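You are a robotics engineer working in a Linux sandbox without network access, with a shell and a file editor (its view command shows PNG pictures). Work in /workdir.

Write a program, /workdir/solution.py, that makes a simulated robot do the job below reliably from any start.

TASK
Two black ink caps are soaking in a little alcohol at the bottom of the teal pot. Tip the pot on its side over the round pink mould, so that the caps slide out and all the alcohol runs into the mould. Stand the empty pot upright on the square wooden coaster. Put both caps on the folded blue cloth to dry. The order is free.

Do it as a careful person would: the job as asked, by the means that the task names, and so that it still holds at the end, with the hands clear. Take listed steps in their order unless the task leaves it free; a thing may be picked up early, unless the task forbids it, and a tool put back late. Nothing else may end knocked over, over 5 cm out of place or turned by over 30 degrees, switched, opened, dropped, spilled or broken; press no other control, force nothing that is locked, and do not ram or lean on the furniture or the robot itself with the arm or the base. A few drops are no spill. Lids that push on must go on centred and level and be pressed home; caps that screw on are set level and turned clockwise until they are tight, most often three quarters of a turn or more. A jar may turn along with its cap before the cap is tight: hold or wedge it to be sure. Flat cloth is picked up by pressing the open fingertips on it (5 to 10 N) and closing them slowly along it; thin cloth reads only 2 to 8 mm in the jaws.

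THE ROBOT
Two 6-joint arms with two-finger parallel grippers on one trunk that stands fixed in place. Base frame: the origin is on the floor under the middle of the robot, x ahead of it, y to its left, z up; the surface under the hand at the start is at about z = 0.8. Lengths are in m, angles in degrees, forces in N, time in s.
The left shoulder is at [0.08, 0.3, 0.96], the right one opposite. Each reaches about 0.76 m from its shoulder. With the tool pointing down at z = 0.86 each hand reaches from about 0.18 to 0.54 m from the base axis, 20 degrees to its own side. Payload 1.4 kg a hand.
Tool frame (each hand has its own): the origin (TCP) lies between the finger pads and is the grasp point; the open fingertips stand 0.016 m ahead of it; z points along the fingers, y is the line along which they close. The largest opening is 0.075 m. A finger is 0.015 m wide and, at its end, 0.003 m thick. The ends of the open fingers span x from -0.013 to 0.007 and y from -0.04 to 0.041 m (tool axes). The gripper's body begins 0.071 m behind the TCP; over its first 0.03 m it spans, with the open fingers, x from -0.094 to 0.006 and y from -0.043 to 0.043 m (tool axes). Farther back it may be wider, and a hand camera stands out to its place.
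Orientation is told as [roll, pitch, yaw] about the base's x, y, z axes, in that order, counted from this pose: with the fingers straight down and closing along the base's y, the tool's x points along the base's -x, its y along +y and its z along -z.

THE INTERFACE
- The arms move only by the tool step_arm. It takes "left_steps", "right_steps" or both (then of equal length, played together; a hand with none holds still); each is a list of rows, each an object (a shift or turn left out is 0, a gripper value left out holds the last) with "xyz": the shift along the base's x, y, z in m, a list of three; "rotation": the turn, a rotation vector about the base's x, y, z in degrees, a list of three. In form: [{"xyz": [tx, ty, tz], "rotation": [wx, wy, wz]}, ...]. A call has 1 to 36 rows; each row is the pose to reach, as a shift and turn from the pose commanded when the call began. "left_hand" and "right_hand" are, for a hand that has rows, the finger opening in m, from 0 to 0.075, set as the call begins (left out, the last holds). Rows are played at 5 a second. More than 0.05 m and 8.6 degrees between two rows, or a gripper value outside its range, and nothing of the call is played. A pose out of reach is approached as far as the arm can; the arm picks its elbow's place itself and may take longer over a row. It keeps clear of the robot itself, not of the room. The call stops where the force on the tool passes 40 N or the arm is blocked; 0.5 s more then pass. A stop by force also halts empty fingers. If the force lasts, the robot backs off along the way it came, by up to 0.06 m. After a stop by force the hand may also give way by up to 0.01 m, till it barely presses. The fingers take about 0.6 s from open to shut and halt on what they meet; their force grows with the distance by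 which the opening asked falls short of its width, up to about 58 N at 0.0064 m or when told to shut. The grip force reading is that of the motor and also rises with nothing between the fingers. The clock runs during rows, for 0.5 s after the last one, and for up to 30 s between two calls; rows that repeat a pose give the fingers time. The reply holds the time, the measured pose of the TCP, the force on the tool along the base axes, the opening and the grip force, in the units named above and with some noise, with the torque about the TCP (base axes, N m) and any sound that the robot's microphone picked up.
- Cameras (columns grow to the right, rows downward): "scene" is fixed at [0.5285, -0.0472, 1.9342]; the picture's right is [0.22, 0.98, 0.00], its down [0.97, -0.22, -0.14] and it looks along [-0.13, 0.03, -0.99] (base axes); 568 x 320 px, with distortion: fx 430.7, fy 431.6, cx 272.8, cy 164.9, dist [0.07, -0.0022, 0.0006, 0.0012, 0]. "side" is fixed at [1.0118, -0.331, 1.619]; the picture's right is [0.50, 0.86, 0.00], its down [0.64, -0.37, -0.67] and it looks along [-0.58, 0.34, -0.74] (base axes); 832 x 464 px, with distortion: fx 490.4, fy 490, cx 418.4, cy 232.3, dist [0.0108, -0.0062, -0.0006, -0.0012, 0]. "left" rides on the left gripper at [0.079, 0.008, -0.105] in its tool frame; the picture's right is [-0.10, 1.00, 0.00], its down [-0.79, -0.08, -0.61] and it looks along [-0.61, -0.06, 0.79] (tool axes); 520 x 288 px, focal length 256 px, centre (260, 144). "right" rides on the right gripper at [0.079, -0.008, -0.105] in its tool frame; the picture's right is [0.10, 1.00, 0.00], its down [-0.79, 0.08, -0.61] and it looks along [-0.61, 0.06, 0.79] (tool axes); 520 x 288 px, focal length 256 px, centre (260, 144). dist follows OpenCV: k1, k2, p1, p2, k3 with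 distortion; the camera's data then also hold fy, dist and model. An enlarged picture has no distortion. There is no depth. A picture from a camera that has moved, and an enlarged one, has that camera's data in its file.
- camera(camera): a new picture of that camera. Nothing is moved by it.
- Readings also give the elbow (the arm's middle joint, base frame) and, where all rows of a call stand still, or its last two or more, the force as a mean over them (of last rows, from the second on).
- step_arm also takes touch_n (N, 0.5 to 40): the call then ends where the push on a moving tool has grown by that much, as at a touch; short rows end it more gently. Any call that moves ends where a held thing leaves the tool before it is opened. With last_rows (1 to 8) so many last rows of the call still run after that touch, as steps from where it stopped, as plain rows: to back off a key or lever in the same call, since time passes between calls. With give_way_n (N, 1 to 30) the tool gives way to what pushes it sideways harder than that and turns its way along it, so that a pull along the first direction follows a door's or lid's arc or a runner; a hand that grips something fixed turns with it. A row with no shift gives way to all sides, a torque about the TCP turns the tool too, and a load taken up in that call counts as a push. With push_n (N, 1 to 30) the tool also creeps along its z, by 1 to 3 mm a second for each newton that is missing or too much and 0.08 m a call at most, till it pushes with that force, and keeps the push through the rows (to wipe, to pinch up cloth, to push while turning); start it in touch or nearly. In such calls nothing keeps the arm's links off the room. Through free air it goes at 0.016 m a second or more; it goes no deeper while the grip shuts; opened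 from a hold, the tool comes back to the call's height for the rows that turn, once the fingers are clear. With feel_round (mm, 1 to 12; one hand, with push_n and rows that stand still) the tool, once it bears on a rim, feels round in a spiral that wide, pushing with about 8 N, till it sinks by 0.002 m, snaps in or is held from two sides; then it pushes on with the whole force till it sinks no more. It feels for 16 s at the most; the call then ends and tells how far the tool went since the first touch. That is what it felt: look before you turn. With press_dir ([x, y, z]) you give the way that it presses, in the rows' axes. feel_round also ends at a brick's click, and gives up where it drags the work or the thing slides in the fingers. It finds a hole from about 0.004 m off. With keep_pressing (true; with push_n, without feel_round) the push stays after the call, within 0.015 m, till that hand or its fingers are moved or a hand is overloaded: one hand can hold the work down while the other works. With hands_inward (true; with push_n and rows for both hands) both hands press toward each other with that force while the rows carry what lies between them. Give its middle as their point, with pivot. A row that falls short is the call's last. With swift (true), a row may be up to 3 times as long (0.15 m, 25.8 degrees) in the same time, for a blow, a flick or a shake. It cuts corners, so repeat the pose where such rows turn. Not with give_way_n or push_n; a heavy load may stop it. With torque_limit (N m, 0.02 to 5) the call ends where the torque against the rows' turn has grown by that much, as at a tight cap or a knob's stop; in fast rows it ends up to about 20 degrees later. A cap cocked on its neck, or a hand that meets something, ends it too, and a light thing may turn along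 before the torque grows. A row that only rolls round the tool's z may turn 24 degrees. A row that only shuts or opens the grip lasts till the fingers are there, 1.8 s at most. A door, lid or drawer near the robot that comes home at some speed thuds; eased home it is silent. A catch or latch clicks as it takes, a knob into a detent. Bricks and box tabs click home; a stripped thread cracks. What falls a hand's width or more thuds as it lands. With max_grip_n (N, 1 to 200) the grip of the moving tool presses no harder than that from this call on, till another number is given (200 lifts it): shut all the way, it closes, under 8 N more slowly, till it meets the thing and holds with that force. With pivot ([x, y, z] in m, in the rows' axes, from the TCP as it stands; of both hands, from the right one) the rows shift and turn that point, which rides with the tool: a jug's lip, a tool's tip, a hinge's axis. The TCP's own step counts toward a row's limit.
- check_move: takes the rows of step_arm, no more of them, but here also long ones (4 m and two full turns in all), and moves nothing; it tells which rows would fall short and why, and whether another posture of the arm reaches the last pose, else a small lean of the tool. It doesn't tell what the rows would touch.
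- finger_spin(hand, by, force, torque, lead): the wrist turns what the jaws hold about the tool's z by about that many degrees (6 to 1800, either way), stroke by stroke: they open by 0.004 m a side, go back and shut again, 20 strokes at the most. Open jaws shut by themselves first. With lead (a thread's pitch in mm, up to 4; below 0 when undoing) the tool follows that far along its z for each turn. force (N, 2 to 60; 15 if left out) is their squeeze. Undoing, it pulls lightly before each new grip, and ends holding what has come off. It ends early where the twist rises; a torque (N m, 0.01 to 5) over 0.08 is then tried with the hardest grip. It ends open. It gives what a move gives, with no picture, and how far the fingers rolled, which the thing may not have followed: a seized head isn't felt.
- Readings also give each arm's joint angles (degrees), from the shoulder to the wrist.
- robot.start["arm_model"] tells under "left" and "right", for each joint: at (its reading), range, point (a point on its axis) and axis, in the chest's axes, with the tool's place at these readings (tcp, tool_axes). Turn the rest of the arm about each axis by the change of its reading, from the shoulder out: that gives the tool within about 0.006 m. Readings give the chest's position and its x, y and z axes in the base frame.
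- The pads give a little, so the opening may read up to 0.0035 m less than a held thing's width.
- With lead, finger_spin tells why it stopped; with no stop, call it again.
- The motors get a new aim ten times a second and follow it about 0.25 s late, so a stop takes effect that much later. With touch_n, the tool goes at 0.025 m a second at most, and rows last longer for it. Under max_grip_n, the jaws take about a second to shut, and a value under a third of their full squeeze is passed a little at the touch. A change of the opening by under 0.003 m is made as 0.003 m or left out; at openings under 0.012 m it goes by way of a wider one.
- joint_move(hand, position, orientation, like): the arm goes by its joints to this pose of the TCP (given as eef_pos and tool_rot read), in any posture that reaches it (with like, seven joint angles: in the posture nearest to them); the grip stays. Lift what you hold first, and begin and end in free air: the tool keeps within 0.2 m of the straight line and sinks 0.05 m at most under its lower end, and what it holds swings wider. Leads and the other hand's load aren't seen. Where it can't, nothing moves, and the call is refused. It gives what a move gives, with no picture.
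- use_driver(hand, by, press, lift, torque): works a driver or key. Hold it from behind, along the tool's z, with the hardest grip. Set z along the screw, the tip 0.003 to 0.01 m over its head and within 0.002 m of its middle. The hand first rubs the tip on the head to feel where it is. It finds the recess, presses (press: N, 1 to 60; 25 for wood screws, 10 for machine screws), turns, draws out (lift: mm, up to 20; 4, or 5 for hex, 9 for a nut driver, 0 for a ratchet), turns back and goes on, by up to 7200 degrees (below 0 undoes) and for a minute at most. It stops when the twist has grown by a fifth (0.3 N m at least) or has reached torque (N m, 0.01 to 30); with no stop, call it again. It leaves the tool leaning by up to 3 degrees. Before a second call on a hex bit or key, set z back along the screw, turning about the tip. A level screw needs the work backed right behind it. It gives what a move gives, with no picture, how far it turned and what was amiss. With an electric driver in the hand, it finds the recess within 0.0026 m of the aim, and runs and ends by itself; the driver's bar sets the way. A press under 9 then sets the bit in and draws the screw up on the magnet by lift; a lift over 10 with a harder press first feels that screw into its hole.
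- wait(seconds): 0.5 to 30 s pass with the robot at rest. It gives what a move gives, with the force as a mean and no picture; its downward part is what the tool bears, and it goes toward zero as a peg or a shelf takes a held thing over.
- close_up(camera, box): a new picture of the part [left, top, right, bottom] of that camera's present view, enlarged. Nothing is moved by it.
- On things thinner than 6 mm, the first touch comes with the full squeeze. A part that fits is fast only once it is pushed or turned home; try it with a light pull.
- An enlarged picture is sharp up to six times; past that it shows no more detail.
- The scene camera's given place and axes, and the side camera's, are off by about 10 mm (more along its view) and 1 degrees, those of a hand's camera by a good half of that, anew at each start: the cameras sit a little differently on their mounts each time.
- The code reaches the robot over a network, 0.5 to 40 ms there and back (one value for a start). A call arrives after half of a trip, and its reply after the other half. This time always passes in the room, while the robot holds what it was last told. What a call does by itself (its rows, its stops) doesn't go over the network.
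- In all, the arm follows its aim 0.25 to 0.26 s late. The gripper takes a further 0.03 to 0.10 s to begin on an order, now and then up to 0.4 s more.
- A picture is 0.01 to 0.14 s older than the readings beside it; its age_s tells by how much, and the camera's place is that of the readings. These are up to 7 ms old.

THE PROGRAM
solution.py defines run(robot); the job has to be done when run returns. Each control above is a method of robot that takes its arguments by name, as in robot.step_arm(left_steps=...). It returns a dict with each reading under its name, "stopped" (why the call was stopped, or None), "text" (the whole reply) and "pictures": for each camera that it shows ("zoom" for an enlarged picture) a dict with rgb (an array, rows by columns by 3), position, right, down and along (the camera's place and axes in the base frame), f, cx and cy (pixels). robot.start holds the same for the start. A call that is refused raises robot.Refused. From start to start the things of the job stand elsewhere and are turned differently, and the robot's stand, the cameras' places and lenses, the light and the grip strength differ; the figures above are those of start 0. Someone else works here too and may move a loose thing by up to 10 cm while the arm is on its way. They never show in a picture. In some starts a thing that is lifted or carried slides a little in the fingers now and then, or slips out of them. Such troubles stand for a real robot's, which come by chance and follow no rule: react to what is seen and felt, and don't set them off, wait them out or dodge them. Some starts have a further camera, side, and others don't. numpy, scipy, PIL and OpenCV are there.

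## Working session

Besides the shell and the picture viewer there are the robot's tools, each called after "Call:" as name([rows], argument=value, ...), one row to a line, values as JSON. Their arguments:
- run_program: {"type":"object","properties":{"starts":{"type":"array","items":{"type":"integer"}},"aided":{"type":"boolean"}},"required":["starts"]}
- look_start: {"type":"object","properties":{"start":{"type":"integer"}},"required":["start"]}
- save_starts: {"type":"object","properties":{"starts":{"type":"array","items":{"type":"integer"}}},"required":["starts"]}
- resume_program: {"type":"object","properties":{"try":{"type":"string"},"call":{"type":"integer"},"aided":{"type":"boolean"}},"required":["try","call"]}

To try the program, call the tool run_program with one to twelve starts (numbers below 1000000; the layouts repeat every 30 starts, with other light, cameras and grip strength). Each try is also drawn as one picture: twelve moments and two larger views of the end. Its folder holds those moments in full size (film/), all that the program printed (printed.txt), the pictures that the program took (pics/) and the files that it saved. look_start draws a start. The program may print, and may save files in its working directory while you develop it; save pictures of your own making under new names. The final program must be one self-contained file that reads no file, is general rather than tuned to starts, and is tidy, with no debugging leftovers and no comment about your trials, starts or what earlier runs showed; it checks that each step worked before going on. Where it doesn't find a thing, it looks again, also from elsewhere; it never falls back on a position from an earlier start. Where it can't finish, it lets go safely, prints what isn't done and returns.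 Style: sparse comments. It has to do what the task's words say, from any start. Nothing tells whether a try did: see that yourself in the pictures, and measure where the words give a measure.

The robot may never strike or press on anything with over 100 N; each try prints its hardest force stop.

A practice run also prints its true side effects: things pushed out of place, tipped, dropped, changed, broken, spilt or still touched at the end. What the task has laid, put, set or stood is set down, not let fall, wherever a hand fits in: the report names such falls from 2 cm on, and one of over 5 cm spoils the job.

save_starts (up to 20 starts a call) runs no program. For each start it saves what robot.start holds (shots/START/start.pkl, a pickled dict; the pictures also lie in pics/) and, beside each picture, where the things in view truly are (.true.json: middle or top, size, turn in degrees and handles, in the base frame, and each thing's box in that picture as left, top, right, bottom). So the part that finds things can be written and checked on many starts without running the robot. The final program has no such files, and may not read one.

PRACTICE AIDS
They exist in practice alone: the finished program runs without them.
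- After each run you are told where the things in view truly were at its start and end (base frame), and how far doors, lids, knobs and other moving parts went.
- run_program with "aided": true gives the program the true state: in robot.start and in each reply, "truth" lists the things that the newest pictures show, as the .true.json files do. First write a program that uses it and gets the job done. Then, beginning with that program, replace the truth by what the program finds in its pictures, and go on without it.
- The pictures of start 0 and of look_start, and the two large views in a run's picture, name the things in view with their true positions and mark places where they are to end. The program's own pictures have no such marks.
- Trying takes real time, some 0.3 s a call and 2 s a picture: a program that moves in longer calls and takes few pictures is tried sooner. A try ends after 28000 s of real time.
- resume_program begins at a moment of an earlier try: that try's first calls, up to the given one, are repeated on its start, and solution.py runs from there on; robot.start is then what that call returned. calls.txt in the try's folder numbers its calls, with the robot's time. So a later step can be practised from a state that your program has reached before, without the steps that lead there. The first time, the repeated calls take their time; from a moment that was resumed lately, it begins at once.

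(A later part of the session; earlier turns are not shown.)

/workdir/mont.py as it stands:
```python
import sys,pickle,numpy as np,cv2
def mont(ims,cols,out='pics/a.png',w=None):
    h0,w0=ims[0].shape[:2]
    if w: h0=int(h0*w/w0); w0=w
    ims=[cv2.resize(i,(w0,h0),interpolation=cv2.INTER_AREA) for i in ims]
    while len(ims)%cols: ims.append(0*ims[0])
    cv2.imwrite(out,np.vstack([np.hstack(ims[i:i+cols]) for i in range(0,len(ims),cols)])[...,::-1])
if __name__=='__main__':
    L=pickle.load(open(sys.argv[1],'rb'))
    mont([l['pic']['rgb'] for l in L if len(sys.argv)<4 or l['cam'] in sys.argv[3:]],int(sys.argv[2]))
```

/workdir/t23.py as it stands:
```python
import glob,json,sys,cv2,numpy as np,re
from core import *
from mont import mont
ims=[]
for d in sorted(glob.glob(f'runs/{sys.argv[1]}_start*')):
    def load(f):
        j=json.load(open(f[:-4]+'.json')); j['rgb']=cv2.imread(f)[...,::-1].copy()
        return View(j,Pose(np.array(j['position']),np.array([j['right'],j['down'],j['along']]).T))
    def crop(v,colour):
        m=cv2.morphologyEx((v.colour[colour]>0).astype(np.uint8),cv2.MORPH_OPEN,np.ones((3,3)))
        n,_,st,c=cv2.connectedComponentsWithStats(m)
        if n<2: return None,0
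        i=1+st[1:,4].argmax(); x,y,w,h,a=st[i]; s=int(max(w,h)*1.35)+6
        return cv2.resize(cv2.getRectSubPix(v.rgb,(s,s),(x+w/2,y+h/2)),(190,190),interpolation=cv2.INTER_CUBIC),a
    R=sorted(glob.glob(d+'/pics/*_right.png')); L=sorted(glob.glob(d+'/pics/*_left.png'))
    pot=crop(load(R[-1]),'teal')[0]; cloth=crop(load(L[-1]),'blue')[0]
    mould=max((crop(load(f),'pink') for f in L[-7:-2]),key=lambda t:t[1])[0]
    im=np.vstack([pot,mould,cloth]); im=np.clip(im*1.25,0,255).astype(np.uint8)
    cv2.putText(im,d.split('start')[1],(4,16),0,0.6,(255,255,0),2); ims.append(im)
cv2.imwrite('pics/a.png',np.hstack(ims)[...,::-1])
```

View /workdir/pics/b.png

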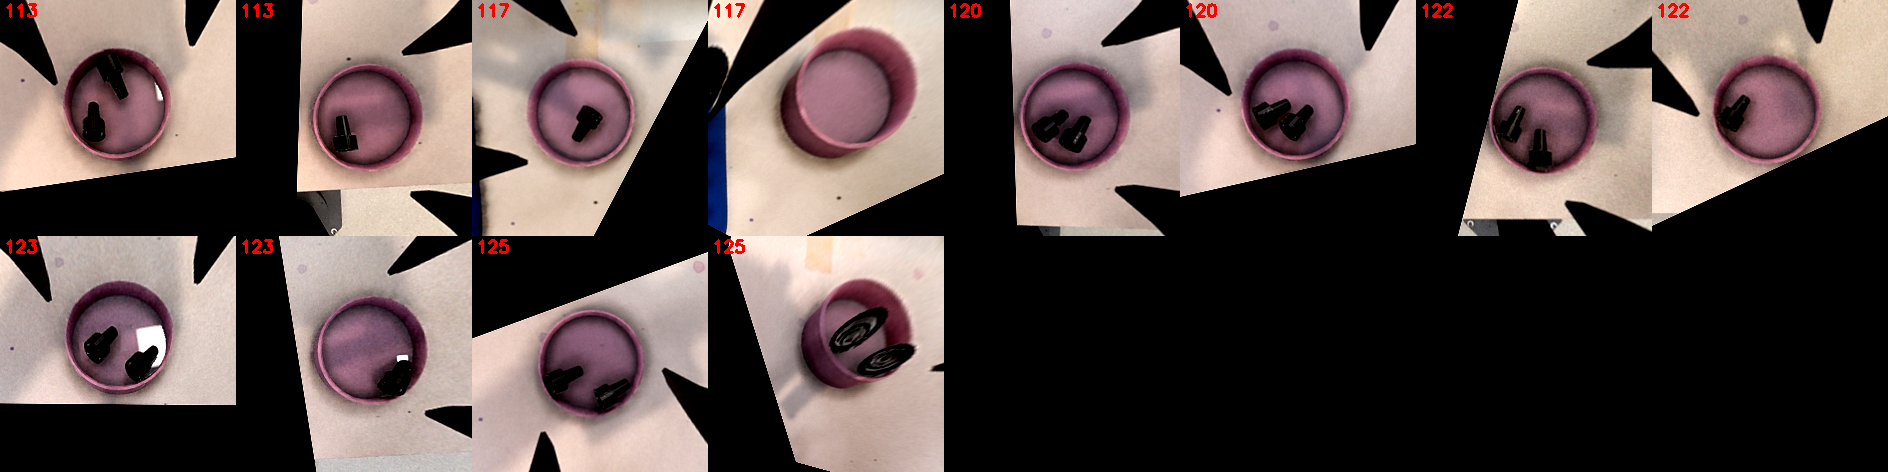

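Call:
run_program(starts=[130,131,132,133,134,135,136,137,138,139])

```text
start 130: the program ran to its end; ended at 392 s after 252 calls; force stops 0; side effects: none; picture: runs/030_start130/film.png
truly, at the start (base frame, m): tool pot middle [0.43, -0.1, 0.837], turned -90.0 degrees; coaster mould middle [0.414, 0.043, 0.807], turned -176.0 degrees; wooden coaster middle [0.436, -0.278, 0.806], turned -41.0 degrees; ink bottle cap middle [0.43, -0.113, 0.821], turned -90.0 degrees; folded cleaning cloth middle [0.406, 0.297, 0.81], turned -159.0 degrees; ink bottle cap middle [0.43, -0.087, 0.821], turned -90.0 degrees; mixing cup middle [0.565, 0.32, 0.833], turned -94.0 degrees; ink bottle cap middle [0.565, -0.396, 0.873], turned -86.0 degrees; white ink bottle middle [0.565, -0.396, 0.843], turned -86.0 degrees; mixing cup middle [0.575, 0.405, 0.833], turned -108.0 degrees; ink bottle cap middle [0.561, -0.451, 0.873], turned -71.0 degrees; teal ink bottle middle [0.561, -0.451, 0.843], turned -71.0 degrees; ink bottle cap middle [0.561, -0.508, 0.873], turned -70.0 degrees; blue ink bottle middle [0.561, -0.508, 0.843], turned -70.0 degrees; red ink bottle middle [0.647, -0.423, 0.843], turned -89.0 degrees; ink bottle cap middle [0.646, -0.479, 0.873], turned -69.0 degrees
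truly, at the end (base frame, m): tool pot middle [0.441, -0.275, 0.849], turned -129.0 degrees; coaster mould middle [0.414, 0.043, 0.807], turned -176.0 degrees; wooden coaster middle [0.436, -0.278, 0.806], turned -41.0 degrees; ink bottle cap middle [0.404, 0.264, 0.829], turned 173.0 degrees; folded cleaning cloth middle [0.406, 0.297, 0.81], turned -159.0 degrees; ink bottle cap middle [0.412, 0.316, 0.829], turned 77.0 degrees; ink bottle cap middle [0.561, -0.451, 0.873], turned -71.0 degrees; ink bottle cap middle [0.561, -0.508, 0.873], turned -70.0 degrees; mixing cup middle [0.575, 0.405, 0.833], turned -108.0 degrees; ink bottle cap middle [0.565, -0.396, 0.873], turned -86.0 degrees; teal ink bottle middle [0.561, -0.451, 0.843], turned -71.0 degrees; mixing cup middle [0.565, 0.32, 0.833], turned -94.0 degrees; blue ink bottle middle [0.561, -0.508, 0.843], turned -70.0 degrees; ink bottle cap middle [0.563, -0.569, 0.873], turned -89.0 degrees; white ink bottle middle [0.565, -0.396, 0.843], turned -86.0 degrees; sponge middle [0.57, 0.56, 0.816]
truly, parts that move: drive socket turns from 0 (shut) to 360 (open) degrees: 0 at the start, 0 to 0 on the way, 0 at the end; turner switch turns from -12 (shut) to 12 (open) degrees: -12 at the start, -12 to -12 on the way, -12 at the end
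Done.

start 131: the program ran to its end; ended at 404 s after 266 calls; force stops 0; side effects: none; picture: runs/030_start131/film.png
truly, at the start (base frame, m): tool pot middle [0.48, -0.05, 0.837], turned -90.0 degrees; coaster mould middle [0.41, 0.111, 0.807], turned 32.0 degrees; wooden coaster middle [0.417, -0.174, 0.806], turned -110.0 degrees; ink bottle cap middle [0.48, -0.063, 0.821], turned -90.0 degrees; folded cleaning cloth middle [0.426, 0.317, 0.81], turned -168.0 degrees; ink bottle cap middle [0.48, -0.037, 0.821], turned -90.0 degrees; ink bottle cap middle [0.615, -0.346, 0.873], turned -86.0 degrees; white ink bottle middle [0.615, -0.346, 0.843], turned -86.0 degrees; ink bottle cap middle [0.611, -0.401, 0.873], turned -71.0 degrees; mixing cup middle [0.615, 0.37, 0.833], turned -94.0 degrees; teal ink bottle middle [0.611, -0.401, 0.843], turned -71.0 degrees; ink bottle cap middle [0.611, -0.458, 0.873], turned -70.0 degrees; blue ink bottle middle [0.611, -0.458, 0.843], turned -70.0 degrees; mixing cup middle [0.625, 0.455, 0.833], turned -108.0 degrees; ink bottle cap middle [0.613, -0.519, 0.873], turned -89.0 degrees; purple ink bottle middle [0.613, -0.519, 0.843], turned -89.0 degrees
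truly, at the end (base frame, m): tool pot middle [0.42, -0.171, 0.849], turned -113.0 degrees; coaster mould middle [0.41, 0.111, 0.807], turned 32.0 degrees; wooden coaster middle [0.417, -0.174, 0.806], turned -110.0 degrees; ink bottle cap middle [0.426, 0.333, 0.829], turned -101.0 degrees; folded cleaning cloth middle [0.426, 0.317, 0.81], turned -168.0 degrees; ink bottle cap middle [0.434, 0.283, 0.829], turned -130.0 degrees; ink bottle cap middle [0.611, -0.458, 0.873], turned -70.0 degrees; ink bottle cap middle [0.611, -0.401, 0.873], turned -71.0 degrees; ink bottle cap middle [0.613, -0.519, 0.873], turned -89.0 degrees; blue ink bottle middle [0.611, -0.458, 0.843], turned -70.0 degrees; ink bottle cap middle [0.615, -0.346, 0.873], turned -86.0 degrees; teal ink bottle middle [0.611, -0.401, 0.843], turned -71.0 degrees; purple ink bottle middle [0.613, -0.519, 0.843], turned -89.0 degrees; ink bottle cap middle [0.612, -0.576, 0.873], turned -106.0 degrees; white ink bottle middle [0.615, -0.346, 0.843], turned -86.0 degrees; mixing cup middle [0.615, 0.37, 0.833], turned -94.0 degrees
truly, parts that move: drive socket turns from 0 (shut) to 360 (open) degrees: 0 at the start, 0 to 0 on the way, 0 at the end; turner switch turns from -12 (shut) to 12 (open) degrees: -12 at the start, -12 to -12 on the way, -12 at the end
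Done.

start 132: the program ran to its end; ended at 409 s after 262 calls; force stops 0; side effects: none; picture: runs/030_start132/film.png
truly, at the start (base frame, m): tool pot middle [0.53, -0.05, 0.837], turned -90.0 degrees; coaster mould middle [0.556, 0.093, 0.807], turned -8.0 degrees; wooden coaster middle [0.52, -0.182, 0.806], turned -86.0 degrees; ink bottle cap middle [0.53, -0.063, 0.821], turned -90.0 degrees; folded cleaning cloth middle [0.477, 0.307, 0.81], turned 162.0 degrees; ink bottle cap middle [0.53, -0.037, 0.821], turned -90.0 degrees; ink bottle cap middle [0.665, -0.346, 0.873], turned -86.0 degrees; white ink bottle middle [0.665, -0.346, 0.843], turned -86.0 degrees; ink bottle cap middle [0.661, -0.401, 0.873], turned -71.0 degrees; mixing cup middle [0.665, 0.37, 0.833], turned -94.0 degrees; teal ink bottle middle [0.661, -0.401, 0.843], turned -71.0 degrees; ink bottle cap middle [0.661, -0.458, 0.873], turned -70.0 degrees; blue ink bottle middle [0.661, -0.458, 0.843], turned -70.0 degrees; mixing cup middle [0.675, 0.455, 0.833], turned -108.0 degrees; ink bottle cap middle [0.663, -0.519, 0.873], turned -89.0 degrees; purple ink bottle middle [0.663, -0.519, 0.843], turned -89.0 degrees
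truly, at the end (base frame, m): tool pot middle [0.522, -0.177, 0.849], turned -107.0 degrees; coaster mould middle [0.556, 0.093, 0.807], turned -8.0 degrees; wooden coaster middle [0.52, -0.182, 0.806], turned -86.0 degrees; ink bottle cap middle [0.488, 0.269, 0.829], turned 92.0 degrees; folded cleaning cloth middle [0.477, 0.307, 0.81], turned 162.0 degrees; ink bottle cap middle [0.467, 0.324, 0.829], turned -59.0 degrees; ink bottle cap middle [0.661, -0.458, 0.873], turned -70.0 degrees; mixing cup middle [0.665, 0.37, 0.833], turned -94.0 degrees; ink bottle cap middle [0.661, -0.401, 0.873], turned -71.0 degrees; mixing cup middle [0.675, 0.455, 0.833], turned -108.0 degrees; ink bottle cap middle [0.663, -0.519, 0.873], turned -89.0 degrees; blue ink bottle middle [0.661, -0.458, 0.843], turned -70.0 degrees; teal ink bottle middle [0.661, -0.401, 0.843], turned -71.0 degrees; ink bottle cap middle [0.665, -0.346, 0.873], turned -86.0 degrees; ink bottle cap middle [0.662, -0.576, 0.873], turned -106.0 degrees; purple ink bottle middle [0.663, -0.519, 0.843], turned -89.0 degrees
truly, parts that move: drive socket turns from 0 (shut) to 360 (open) degrees: 0 at the start, 0 to 0 on the way, 0 at the end; turner switch turns from -12 (shut) to 12 (open) degrees: -12 at the start, -12 to -12 on the way, -12 at the end
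Done.

start 133: the program ran to its end; ended at 430 s after 271 calls; force stops 0; side effects: none; picture: runs/030_start133/film.png
truly, at the start (base frame, m): tool pot middle [0.53, -0.1, 0.837], turned -90.0 degrees; coaster mould middle [0.526, 0.003, 0.807], turned 90.0 degrees; wooden coaster middle [0.505, -0.306, 0.806], turned -37.0 degrees; ink bottle cap middle [0.53, -0.113, 0.821], turned -90.0 degrees; folded cleaning cloth middle [0.444, 0.228, 0.81], turned -113.0 degrees; ink bottle cap middle [0.53, -0.087, 0.821], turned -90.0 degrees; mixing cup middle [0.665, 0.32, 0.833], turned -94.0 degrees; ink bottle cap middle [0.665, -0.396, 0.873], turned -86.0 degrees; white ink bottle middle [0.665, -0.396, 0.843], turned -86.0 degrees; mixing cup middle [0.675, 0.405, 0.833], turned -108.0 degrees; ink bottle cap middle [0.661, -0.451, 0.873], turned -71.0 degrees; teal ink bottle middle [0.661, -0.451, 0.843], turned -71.0 degrees; ink bottle cap middle [0.661, -0.508, 0.873], turned -70.0 degrees; blue ink bottle middle [0.661, -0.508, 0.843], turned -70.0 degrees; red ink bottle middle [0.747, -0.423, 0.843], turned -89.0 degrees; ink bottle cap middle [0.663, -0.569, 0.873], turned -89.0 degrees
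truly, at the end (base frame, m): tool pot middle [0.508, -0.305, 0.849], turned -115.0 degrees; coaster mould middle [0.527, 0.005, 0.807], turned 89.0 degrees; wooden coaster middle [0.505, -0.306, 0.806], turned -37.0 degrees; ink bottle cap middle [0.446, 0.248, 0.829], turned 96.0 degrees; folded cleaning cloth middle [0.444, 0.228, 0.81], turned -113.0 degrees; ink bottle cap middle [0.45, 0.192, 0.829], turned 81.0 degrees; ink bottle cap middle [0.661, -0.451, 0.873], turned -71.0 degrees; ink bottle cap middle [0.661, -0.508, 0.873], turned -70.0 degrees; ink bottle cap middle [0.665, -0.396, 0.873], turned -86.0 degrees; teal ink bottle middle [0.661, -0.451, 0.843], turned -71.0 degrees; blue ink bottle middle [0.661, -0.508, 0.843], turned -70.0 degrees; white ink bottle middle [0.665, -0.396, 0.843], turned -86.0 degrees; ink bottle cap middle [0.663, -0.569, 0.873], turned -89.0 degrees; purple ink bottle middle [0.663, -0.569, 0.843], turned -89.0 degrees; mixing cup middle [0.675, 0.405, 0.833], turned -108.0 degrees; ink bottle cap middle [0.662, -0.626, 0.873], turned -106.0 degrees
truly, parts that move: drive socket turns from 0 (shut) to 360 (open) degrees: 0 at the start, 0 to 0 on the way, 0 at the end; turner switch turns from -12 (shut) to 12 (open) degrees: -12 at the start, -12 to -12 on the way, -12 at the end
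Done.

start 134: the program ran to its end; ended at 451 s after 281 calls; force stops 0; side effects: none; picture: runs/030_start134/film.png
truly, at the start (base frame, m): tool pot middle [0.48, -0.05, 0.837], turned -90.0 degrees; coaster mould middle [0.46, 0.089, 0.807], turned -178.0 degrees; wooden coaster middle [0.48, -0.283, 0.806], turned 81.0 degrees; ink bottle cap middle [0.48, -0.063, 0.821], turned -90.0 degrees; folded cleaning cloth middle [0.433, 0.317, 0.81], turned -67.0 degrees; ink bottle cap middle [0.615, -0.346, 0.873], turned -86.0 degrees; white ink bottle middle [0.615, -0.346, 0.843], turned -86.0 degrees; ink bottle cap middle [0.611, -0.401, 0.873], turned -71.0 degrees; mixing cup middle [0.615, 0.37, 0.833], turned -94.0 degrees; teal ink bottle middle [0.611, -0.401, 0.843], turned -71.0 degrees; ink bottle cap middle [0.611, -0.458, 0.873], turned -70.0 degrees; blue ink bottle middle [0.611, -0.458, 0.843], turned -70.0 degrees; mixing cup middle [0.625, 0.455, 0.833], turned -108.0 degrees; ink bottle cap middle [0.613, -0.519, 0.873], turned -89.0 degrees; purple ink bottle middle [0.613, -0.519, 0.843], turned -89.0 degrees; red ink bottle middle [0.697, -0.373, 0.843], turned -89.0 degrees
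truly, at the end (base frame, m): tool pot middle [0.486, -0.278, 0.849], turned -124.0 degrees; coaster mould middle [0.46, 0.085, 0.807], turned -177.0 degrees; wooden coaster middle [0.48, -0.283, 0.806], turned 81.0 degrees; ink bottle cap middle [0.437, 0.338, 0.829], turned 120.0 degrees; folded cleaning cloth middle [0.433, 0.317, 0.81], turned -67.0 degrees; ink bottle cap middle [0.436, 0.284, 0.829], turned 122.0 degrees; ink bottle cap middle [0.611, -0.458, 0.873], turned -70.0 degrees; ink bottle cap middle [0.611, -0.401, 0.873], turned -71.0 degrees; ink bottle cap middle [0.613, -0.519, 0.873], turned -89.0 degrees; blue ink bottle middle [0.611, -0.458, 0.843], turned -70.0 degrees; ink bottle cap middle [0.615, -0.346, 0.873], turned -86.0 degrees; teal ink bottle middle [0.611, -0.401, 0.843], turned -71.0 degrees; ink bottle cap middle [0.612, -0.576, 0.873], turned -106.0 degrees; purple ink bottle middle [0.613, -0.519, 0.843], turned -89.0 degrees; white ink bottle middle [0.615, -0.346, 0.843], turned -86.0 degrees; mixing cup middle [0.615, 0.37, 0.833], turned -94.0 degrees
truly, parts that move: drive socket turns from 0 (shut) to 360 (open) degrees: 0 at the start, 0 to 0 on the way, 0 at the end; turner switch turns from -12 (shut) to 12 (open) degrees: -12 at the start, -12 to -12 on the way, -12 at the end
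Setback: something is in the hand's way.
Done.

start 135: the program ran to its end; ended at 387 s after 255 calls; force stops 0; side effects: none; picture: runs/030_start135/film.png
truly, at the start (base frame, m): tool pot middle [0.53, -0.05, 0.837], turned -90.0 degrees; coaster mould middle [0.433, 0.079, 0.807], turned 86.0 degrees; wooden coaster middle [0.495, -0.264, 0.806], turned 165.0 degrees; folded cleaning cloth middle [0.429, 0.283, 0.81], turned -90.0 degrees; ink bottle cap middle [0.53, -0.037, 0.821], turned -90.0 degrees; ink bottle cap middle [0.665, -0.346, 0.873], turned -86.0 degrees; white ink bottle middle [0.665, -0.346, 0.843], turned -86.0 degrees; mixing cup middle [0.665, 0.37, 0.833], turned -94.0 degrees; ink bottle cap middle [0.661, -0.401, 0.873], turned -71.0 degrees; teal ink bottle middle [0.661, -0.401, 0.843], turned -71.0 degrees; ink bottle cap middle [0.661, -0.458, 0.873], turned -70.0 degrees; blue ink bottle middle [0.661, -0.458, 0.843], turned -70.0 degrees; mixing cup middle [0.675, 0.455, 0.833], turned -108.0 degrees; ink bottle cap middle [0.663, -0.519, 0.873], turned -89.0 degrees; purple ink bottle middle [0.663, -0.519, 0.843], turned -89.0 degrees; red ink bottle middle [0.747, -0.373, 0.843], turned -89.0 degrees
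truly, at the end (base frame, m): tool pot middle [0.497, -0.263, 0.849], turned -114.0 degrees; coaster mould middle [0.433, 0.079, 0.807], turned 86.0 degrees; wooden coaster middle [0.495, -0.264, 0.806], turned 165.0 degrees; ink bottle cap middle [0.431, 0.305, 0.829], turned -73.0 degrees; folded cleaning cloth middle [0.429, 0.283, 0.81], turned -90.0 degrees; ink bottle cap middle [0.432, 0.247, 0.829], turned 125.0 degrees; ink bottle cap middle [0.661, -0.458, 0.873], turned -70.0 degrees; ink bottle cap middle [0.661, -0.401, 0.873], turned -71.0 degrees; ink bottle cap middle [0.663, -0.519, 0.873], turned -89.0 degrees; blue ink bottle middle [0.661, -0.458, 0.843], turned -70.0 degrees; teal ink bottle middle [0.661, -0.401, 0.843], turned -71.0 degrees; ink bottle cap middle [0.665, -0.346, 0.873], turned -86.0 degrees; mixing cup middle [0.665, 0.37, 0.833], turned -94.0 degrees; mixing cup middle [0.675, 0.455, 0.833], turned -108.0 degrees; ink bottle cap middle [0.662, -0.576, 0.873], turned -106.0 degrees; purple ink bottle middle [0.663, -0.519, 0.843], turned -89.0 degrees
truly, parts that move: drive socket turns from 0 (shut) to 360 (open) degrees: 0 at the start, 0 to 0 on the way, 0 at the end; turner switch turns from -12 (shut) to 12 (open) degrees: -12 at the start, -12 to -12 on the way, -12 at the end
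Done.

start 136: the program ran to its end; ended at 404 s after 254 calls; force stops 0; side effects: none; picture: runs/030_start136/film.png
truly, at the start (base frame, m): tool pot middle [0.43, 0.0, 0.837], turned -90.0 degrees; coaster mould middle [0.42, 0.144, 0.807], turned -104.0 degrees; wooden coaster middle [0.386, -0.186, 0.806], turned -163.0 degrees; ink bottle cap middle [0.43, -0.013, 0.821], turned -90.0 degrees; folded cleaning cloth middle [0.355, 0.366, 0.81], turned -13.0 degrees; ink bottle cap middle [0.43, 0.013, 0.821], turned -90.0 degrees; ink bottle cap middle [0.565, -0.296, 0.873], turned -86.0 degrees; ink bottle cap middle [0.561, -0.351, 0.873], turned -71.0 degrees; white ink bottle middle [0.565, -0.296, 0.843], turned -86.0 degrees; teal ink bottle middle [0.561, -0.351, 0.843], turned -71.0 degrees; ink bottle cap middle [0.561, -0.408, 0.873], turned -70.0 degrees; blue ink bottle middle [0.561, -0.408, 0.843], turned -70.0 degrees; mixing cup middle [0.565, 0.42, 0.833], turned -94.0 degrees; ink bottle cap middle [0.563, -0.469, 0.873], turned -89.0 degrees; purple ink bottle middle [0.563, -0.469, 0.843], turned -89.0 degrees; red ink bottle middle [0.647, -0.323, 0.843], turned -89.0 degrees
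truly, at the end (base frame, m): tool pot middle [0.392, -0.186, 0.849], turned -78.0 degrees; coaster mould middle [0.418, 0.144, 0.807], turned -105.0 degrees; wooden coaster middle [0.386, -0.186, 0.806], turned -163.0 degrees; ink bottle cap middle [0.348, 0.39, 0.829], turned -98.0 degrees; folded cleaning cloth middle [0.355, 0.366, 0.81], turned -13.0 degrees; ink bottle cap middle [0.366, 0.335, 0.829], turned 52.0 degrees; ink bottle cap middle [0.561, -0.408, 0.873], turned -70.0 degrees; ink bottle cap middle [0.563, -0.469, 0.873], turned -89.0 degrees; ink bottle cap middle [0.562, -0.526, 0.873], turned -106.0 degrees; ink bottle cap middle [0.561, -0.351, 0.873], turned -71.0 degrees; blue ink bottle middle [0.561, -0.408, 0.843], turned -70.0 degrees; purple ink bottle middle [0.563, -0.469, 0.843], turned -89.0 degrees; mixing cup middle [0.565, 0.42, 0.833], turned -94.0 degrees; pink ink bottle middle [0.562, -0.526, 0.843], turned -106.0 degrees; teal ink bottle middle [0.561, -0.351, 0.843], turned -71.0 degrees; mixing cup middle [0.575, 0.505, 0.833], turned -108.0 degrees
truly, parts that move: drive socket turns from 0 (shut) to 360 (open) degrees: 0 at the start, 0 to 0 on the way, 0 at the end; turner switch turns from -12 (shut) to 12 (open) degrees: -12 at the start, -12 to -12 on the way, -12 at the end
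Done.

start 137: the program ran to its end; ended at 392 s after 262 calls; force stops 0; side effects: none; picture: runs/030_start137/film.png
truly, at the start (base frame, m): tool pot middle [0.43, -0.1, 0.837], turned -90.0 degrees; coaster mould middle [0.465, 0.012, 0.807], turned 14.0 degrees; wooden coaster middle [0.374, -0.249, 0.806], turned -78.0 degrees; ink bottle cap middle [0.43, -0.113, 0.821], turned -90.0 degrees; folded cleaning cloth middle [0.345, 0.249, 0.81], turned -170.0 degrees; mixing cup middle [0.565, 0.32, 0.833], turned -94.0 degrees; ink bottle cap middle [0.565, -0.396, 0.873], turned -86.0 degrees; white ink bottle middle [0.565, -0.396, 0.843], turned -86.0 degrees; mixing cup middle [0.575, 0.405, 0.833], turned -108.0 degrees; ink bottle cap middle [0.561, -0.451, 0.873], turned -71.0 degrees; teal ink bottle middle [0.561, -0.451, 0.843], turned -71.0 degrees; ink bottle cap middle [0.561, -0.508, 0.873], turned -70.0 degrees; blue ink bottle middle [0.561, -0.508, 0.843], turned -70.0 degrees; red ink bottle middle [0.647, -0.423, 0.843], turned -89.0 degrees; ink bottle cap middle [0.646, -0.479, 0.873], turned -69.0 degrees; orange ink bottle middle [0.646, -0.479, 0.843], turned -69.0 degrees
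truly, at the end (base frame, m): tool pot middle [0.378, -0.25, 0.849], turned -68.0 degrees; coaster mould middle [0.465, 0.012, 0.807], turned 14.0 degrees; wooden coaster middle [0.374, -0.249, 0.806], turned -78.0 degrees; ink bottle cap middle [0.328, 0.272, 0.829], turned 11.0 degrees; folded cleaning cloth middle [0.345, 0.249, 0.81], turned -170.0 degrees; ink bottle cap middle [0.36, 0.222, 0.829], turned -162.0 degrees; ink bottle cap middle [0.561, -0.451, 0.873], turned -71.0 degrees; ink bottle cap middle [0.561, -0.508, 0.873], turned -70.0 degrees; ink bottle cap middle [0.565, -0.396, 0.873], turned -86.0 degrees; teal ink bottle middle [0.561, -0.451, 0.843], turned -71.0 degrees; blue ink bottle middle [0.561, -0.508, 0.843], turned -70.0 degrees; white ink bottle middle [0.565, -0.396, 0.843], turned -86.0 degrees; ink bottle cap middle [0.563, -0.569, 0.873], turned -89.0 degrees; mixing cup middle [0.575, 0.405, 0.833], turned -108.0 degrees; purple ink bottle middle [0.563, -0.569, 0.843], turned -89.0 degrees; ink bottle cap middle [0.562, -0.626, 0.873], turned -106.0 degrees
truly, parts that move: drive socket turns from 0 (shut) to 360 (open) degrees: 0 at the start, 0 to 0 on the way, 0 at the end; turner switch turns from -12 (shut) to 12 (open) degrees: -12 at the start, -12 to -12 on the way, -12 at the end
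Done.

start 138: the program ran to its end; ended at 407 s after 269 calls; force stops 0; side effects: none; picture: runs/030_start138/film.png
truly, at the start (base frame, m): tool pot middle [0.53, -0.05, 0.837], turned -90.0 degrees; coaster mould middle [0.498, 0.069, 0.807], turned 153.0 degrees; wooden coaster middle [0.486, -0.153, 0.806], turned -174.0 degrees; ink bottle cap middle [0.53, -0.063, 0.821], turned -90.0 degrees; folded cleaning cloth middle [0.441, 0.356, 0.81], turned -23.0 degrees; ink bottle cap middle [0.53, -0.037, 0.821], turned -90.0 degrees; ink bottle cap middle [0.665, -0.346, 0.873], turned -86.0 degrees; white ink bottle middle [0.665, -0.346, 0.843], turned -86.0 degrees; mixing cup middle [0.665, 0.37, 0.833], turned -94.0 degrees; ink bottle cap middle [0.661, -0.401, 0.873], turned -71.0 degrees; teal ink bottle middle [0.661, -0.401, 0.843], turned -71.0 degrees; ink bottle cap middle [0.661, -0.458, 0.873], turned -70.0 degrees; blue ink bottle middle [0.661, -0.458, 0.843], turned -70.0 degrees; mixing cup middle [0.675, 0.455, 0.833], turned -108.0 degrees; ink bottle cap middle [0.663, -0.519, 0.873], turned -89.0 degrees; purple ink bottle middle [0.663, -0.519, 0.843], turned -89.0 degrees
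truly, at the end (base frame, m): tool pot middle [0.486, -0.153, 0.849], turned -110.0 degrees; coaster mould middle [0.498, 0.069, 0.807], turned 153.0 degrees; wooden coaster middle [0.486, -0.153, 0.806], turned -174.0 degrees; ink bottle cap middle [0.454, 0.326, 0.829], turned -146.0 degrees; folded cleaning cloth middle [0.441, 0.356, 0.81], turned -23.0 degrees; ink bottle cap middle [0.449, 0.38, 0.829], turned -128.0 degrees; mixing cup middle [0.665, 0.37, 0.833], turned -94.0 degrees; mixing cup middle [0.675, 0.455, 0.833], turned -108.0 degrees; ink bottle cap middle [0.661, -0.458, 0.873], turned -70.0 degrees; ink bottle cap middle [0.661, -0.401, 0.873], turned -71.0 degrees; ink bottle cap middle [0.663, -0.519, 0.873], turned -89.0 degrees; blue ink bottle middle [0.661, -0.458, 0.843], turned -70.0 degrees; teal ink bottle middle [0.661, -0.401, 0.843], turned -71.0 degrees; ink bottle cap middle [0.665, -0.346, 0.873], turned -86.0 degrees; ink bottle cap middle [0.662, -0.576, 0.873], turned -106.0 degrees; purple ink bottle middle [0.663, -0.519, 0.843], turned -89.0 degrees
truly, parts that move: drive socket turns from 0 (shut) to 360 (open) degrees: 0 at the start, 0 to 0 on the way, 0 at the end; turner switch turns from -12 (shut) to 12 (open) degrees: -12 at the start, -12 to -12 on the way, -12 at the end
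Done.

start 139: the program ran to its end; ended at 589 s after 342 calls; force stops 0; side effects: none; picture: runs/030_start139/film.png
truly, at the start (base frame, m): tool pot middle [0.48, 0.0, 0.837], turned -90.0 degrees; coaster mould middle [0.489, 0.12, 0.807], turned 25.0 degrees; wooden coaster middle [0.457, -0.126, 0.806], turned -54.0 degrees; ink bottle cap middle [0.48, -0.013, 0.821], turned -90.0 degrees; folded cleaning cloth middle [0.424, 0.326, 0.81], turned 149.0 degrees; ink bottle cap middle [0.48, 0.013, 0.821], turned -90.0 degrees; ink bottle cap middle [0.615, -0.296, 0.873], turned -86.0 degrees; ink bottle cap middle [0.611, -0.351, 0.873], turned -71.0 degrees; white ink bottle middle [0.615, -0.296, 0.843], turned -86.0 degrees; teal ink bottle middle [0.611, -0.351, 0.843], turned -71.0 degrees; ink bottle cap middle [0.611, -0.408, 0.873], turned -70.0 degrees; blue ink bottle middle [0.611, -0.408, 0.843], turned -70.0 degrees; mixing cup middle [0.615, 0.42, 0.833], turned -94.0 degrees; ink bottle cap middle [0.613, -0.469, 0.873], turned -89.0 degrees; purple ink bottle middle [0.613, -0.469, 0.843], turned -89.0 degrees; red ink bottle middle [0.697, -0.323, 0.843], turned -89.0 degrees
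truly, at the end (base frame, m): tool pot middle [0.459, -0.124, 0.849], turned -96.0 degrees; coaster mould middle [0.492, 0.119, 0.807], turned 25.0 degrees; wooden coaster middle [0.457, -0.126, 0.806], turned -54.0 degrees; ink bottle cap middle [0.412, 0.347, 0.837], turned -46.0 degrees; folded cleaning cloth middle [0.424, 0.326, 0.81], turned 149.0 degrees; ink bottle cap middle [0.433, 0.292, 0.829], turned -127.0 degrees; ink bottle cap middle [0.611, -0.408, 0.873], turned -70.0 degrees; ink bottle cap middle [0.613, -0.469, 0.873], turned -89.0 degrees; ink bottle cap middle [0.612, -0.526, 0.873], turned -106.0 degrees; ink bottle cap middle [0.611, -0.351, 0.873], turned -71.0 degrees; mixing cup middle [0.615, 0.42, 0.833], turned -94.0 degrees; blue ink bottle middle [0.611, -0.408, 0.843], turned -70.0 degrees; purple ink bottle middle [0.613, -0.469, 0.843], turned -89.0 degrees; pink ink bottle middle [0.612, -0.526, 0.843], turned -106.0 degrees; mixing cup middle [0.625, 0.505, 0.833], turned -108.0 degrees; teal ink bottle middle [0.611, -0.351, 0.843], turned -71.0 degrees
truly, parts that move: drive socket turns from 0 (shut) to 360 (open) degrees: 0 at the start, 0 to 0 on the way, 0 at the end; turner switch turns from -12 (shut) to 12 (open) degrees: -12 at the start, -12 to -12 on the way, -12 at the end
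Setback: something slipped out of the left hand.
Setback: the fingers did not get a good hold of the cap.
Done.
```

```bash
cd /workdir && rm -rf src_v20 && cp -r src src_v20 && python3 t27.py 030 && python3 t23.py 030 && python3 - <<'E'
import cv2,numpy as np
a=cv2.imread('/workdir/pics/a.png'); b=cv2.imread('/workdir/pics/b.png')
a=np.vstack([a[:190],a[380:]]); b=cv2.resize(b,(a.shape[1],b.shape[0]))
cv2.imwrite('/workdir/pics/c.png',np.vstack([a,b]))
E
grep -n "in the hand's way" -B12 solution.py | head -30
```

```text
1120-        self.descend(chosen.pose, chosen.opening)
1121-        if not arm.grip(CAP_FORCE, CAP_WIDTHS):
1122-            arm.fingers(chosen.opening)
1123-            raise Setback("the fingers did not get a good hold of the cap")
1124-        self.tried.pop()
1125-        return cap
1126-
1127-    def descend(self, pose, opening):
1128-        arm = self.arm
1129-        arm.fingers(opening)
1130-        arm.creep(pose, step=0.006, within=0.0015, tries=3, give=GIVE)
1131-        if not arm.near(pose, 0.009):
1132:            raise Setback("something is in the hand's way")
```

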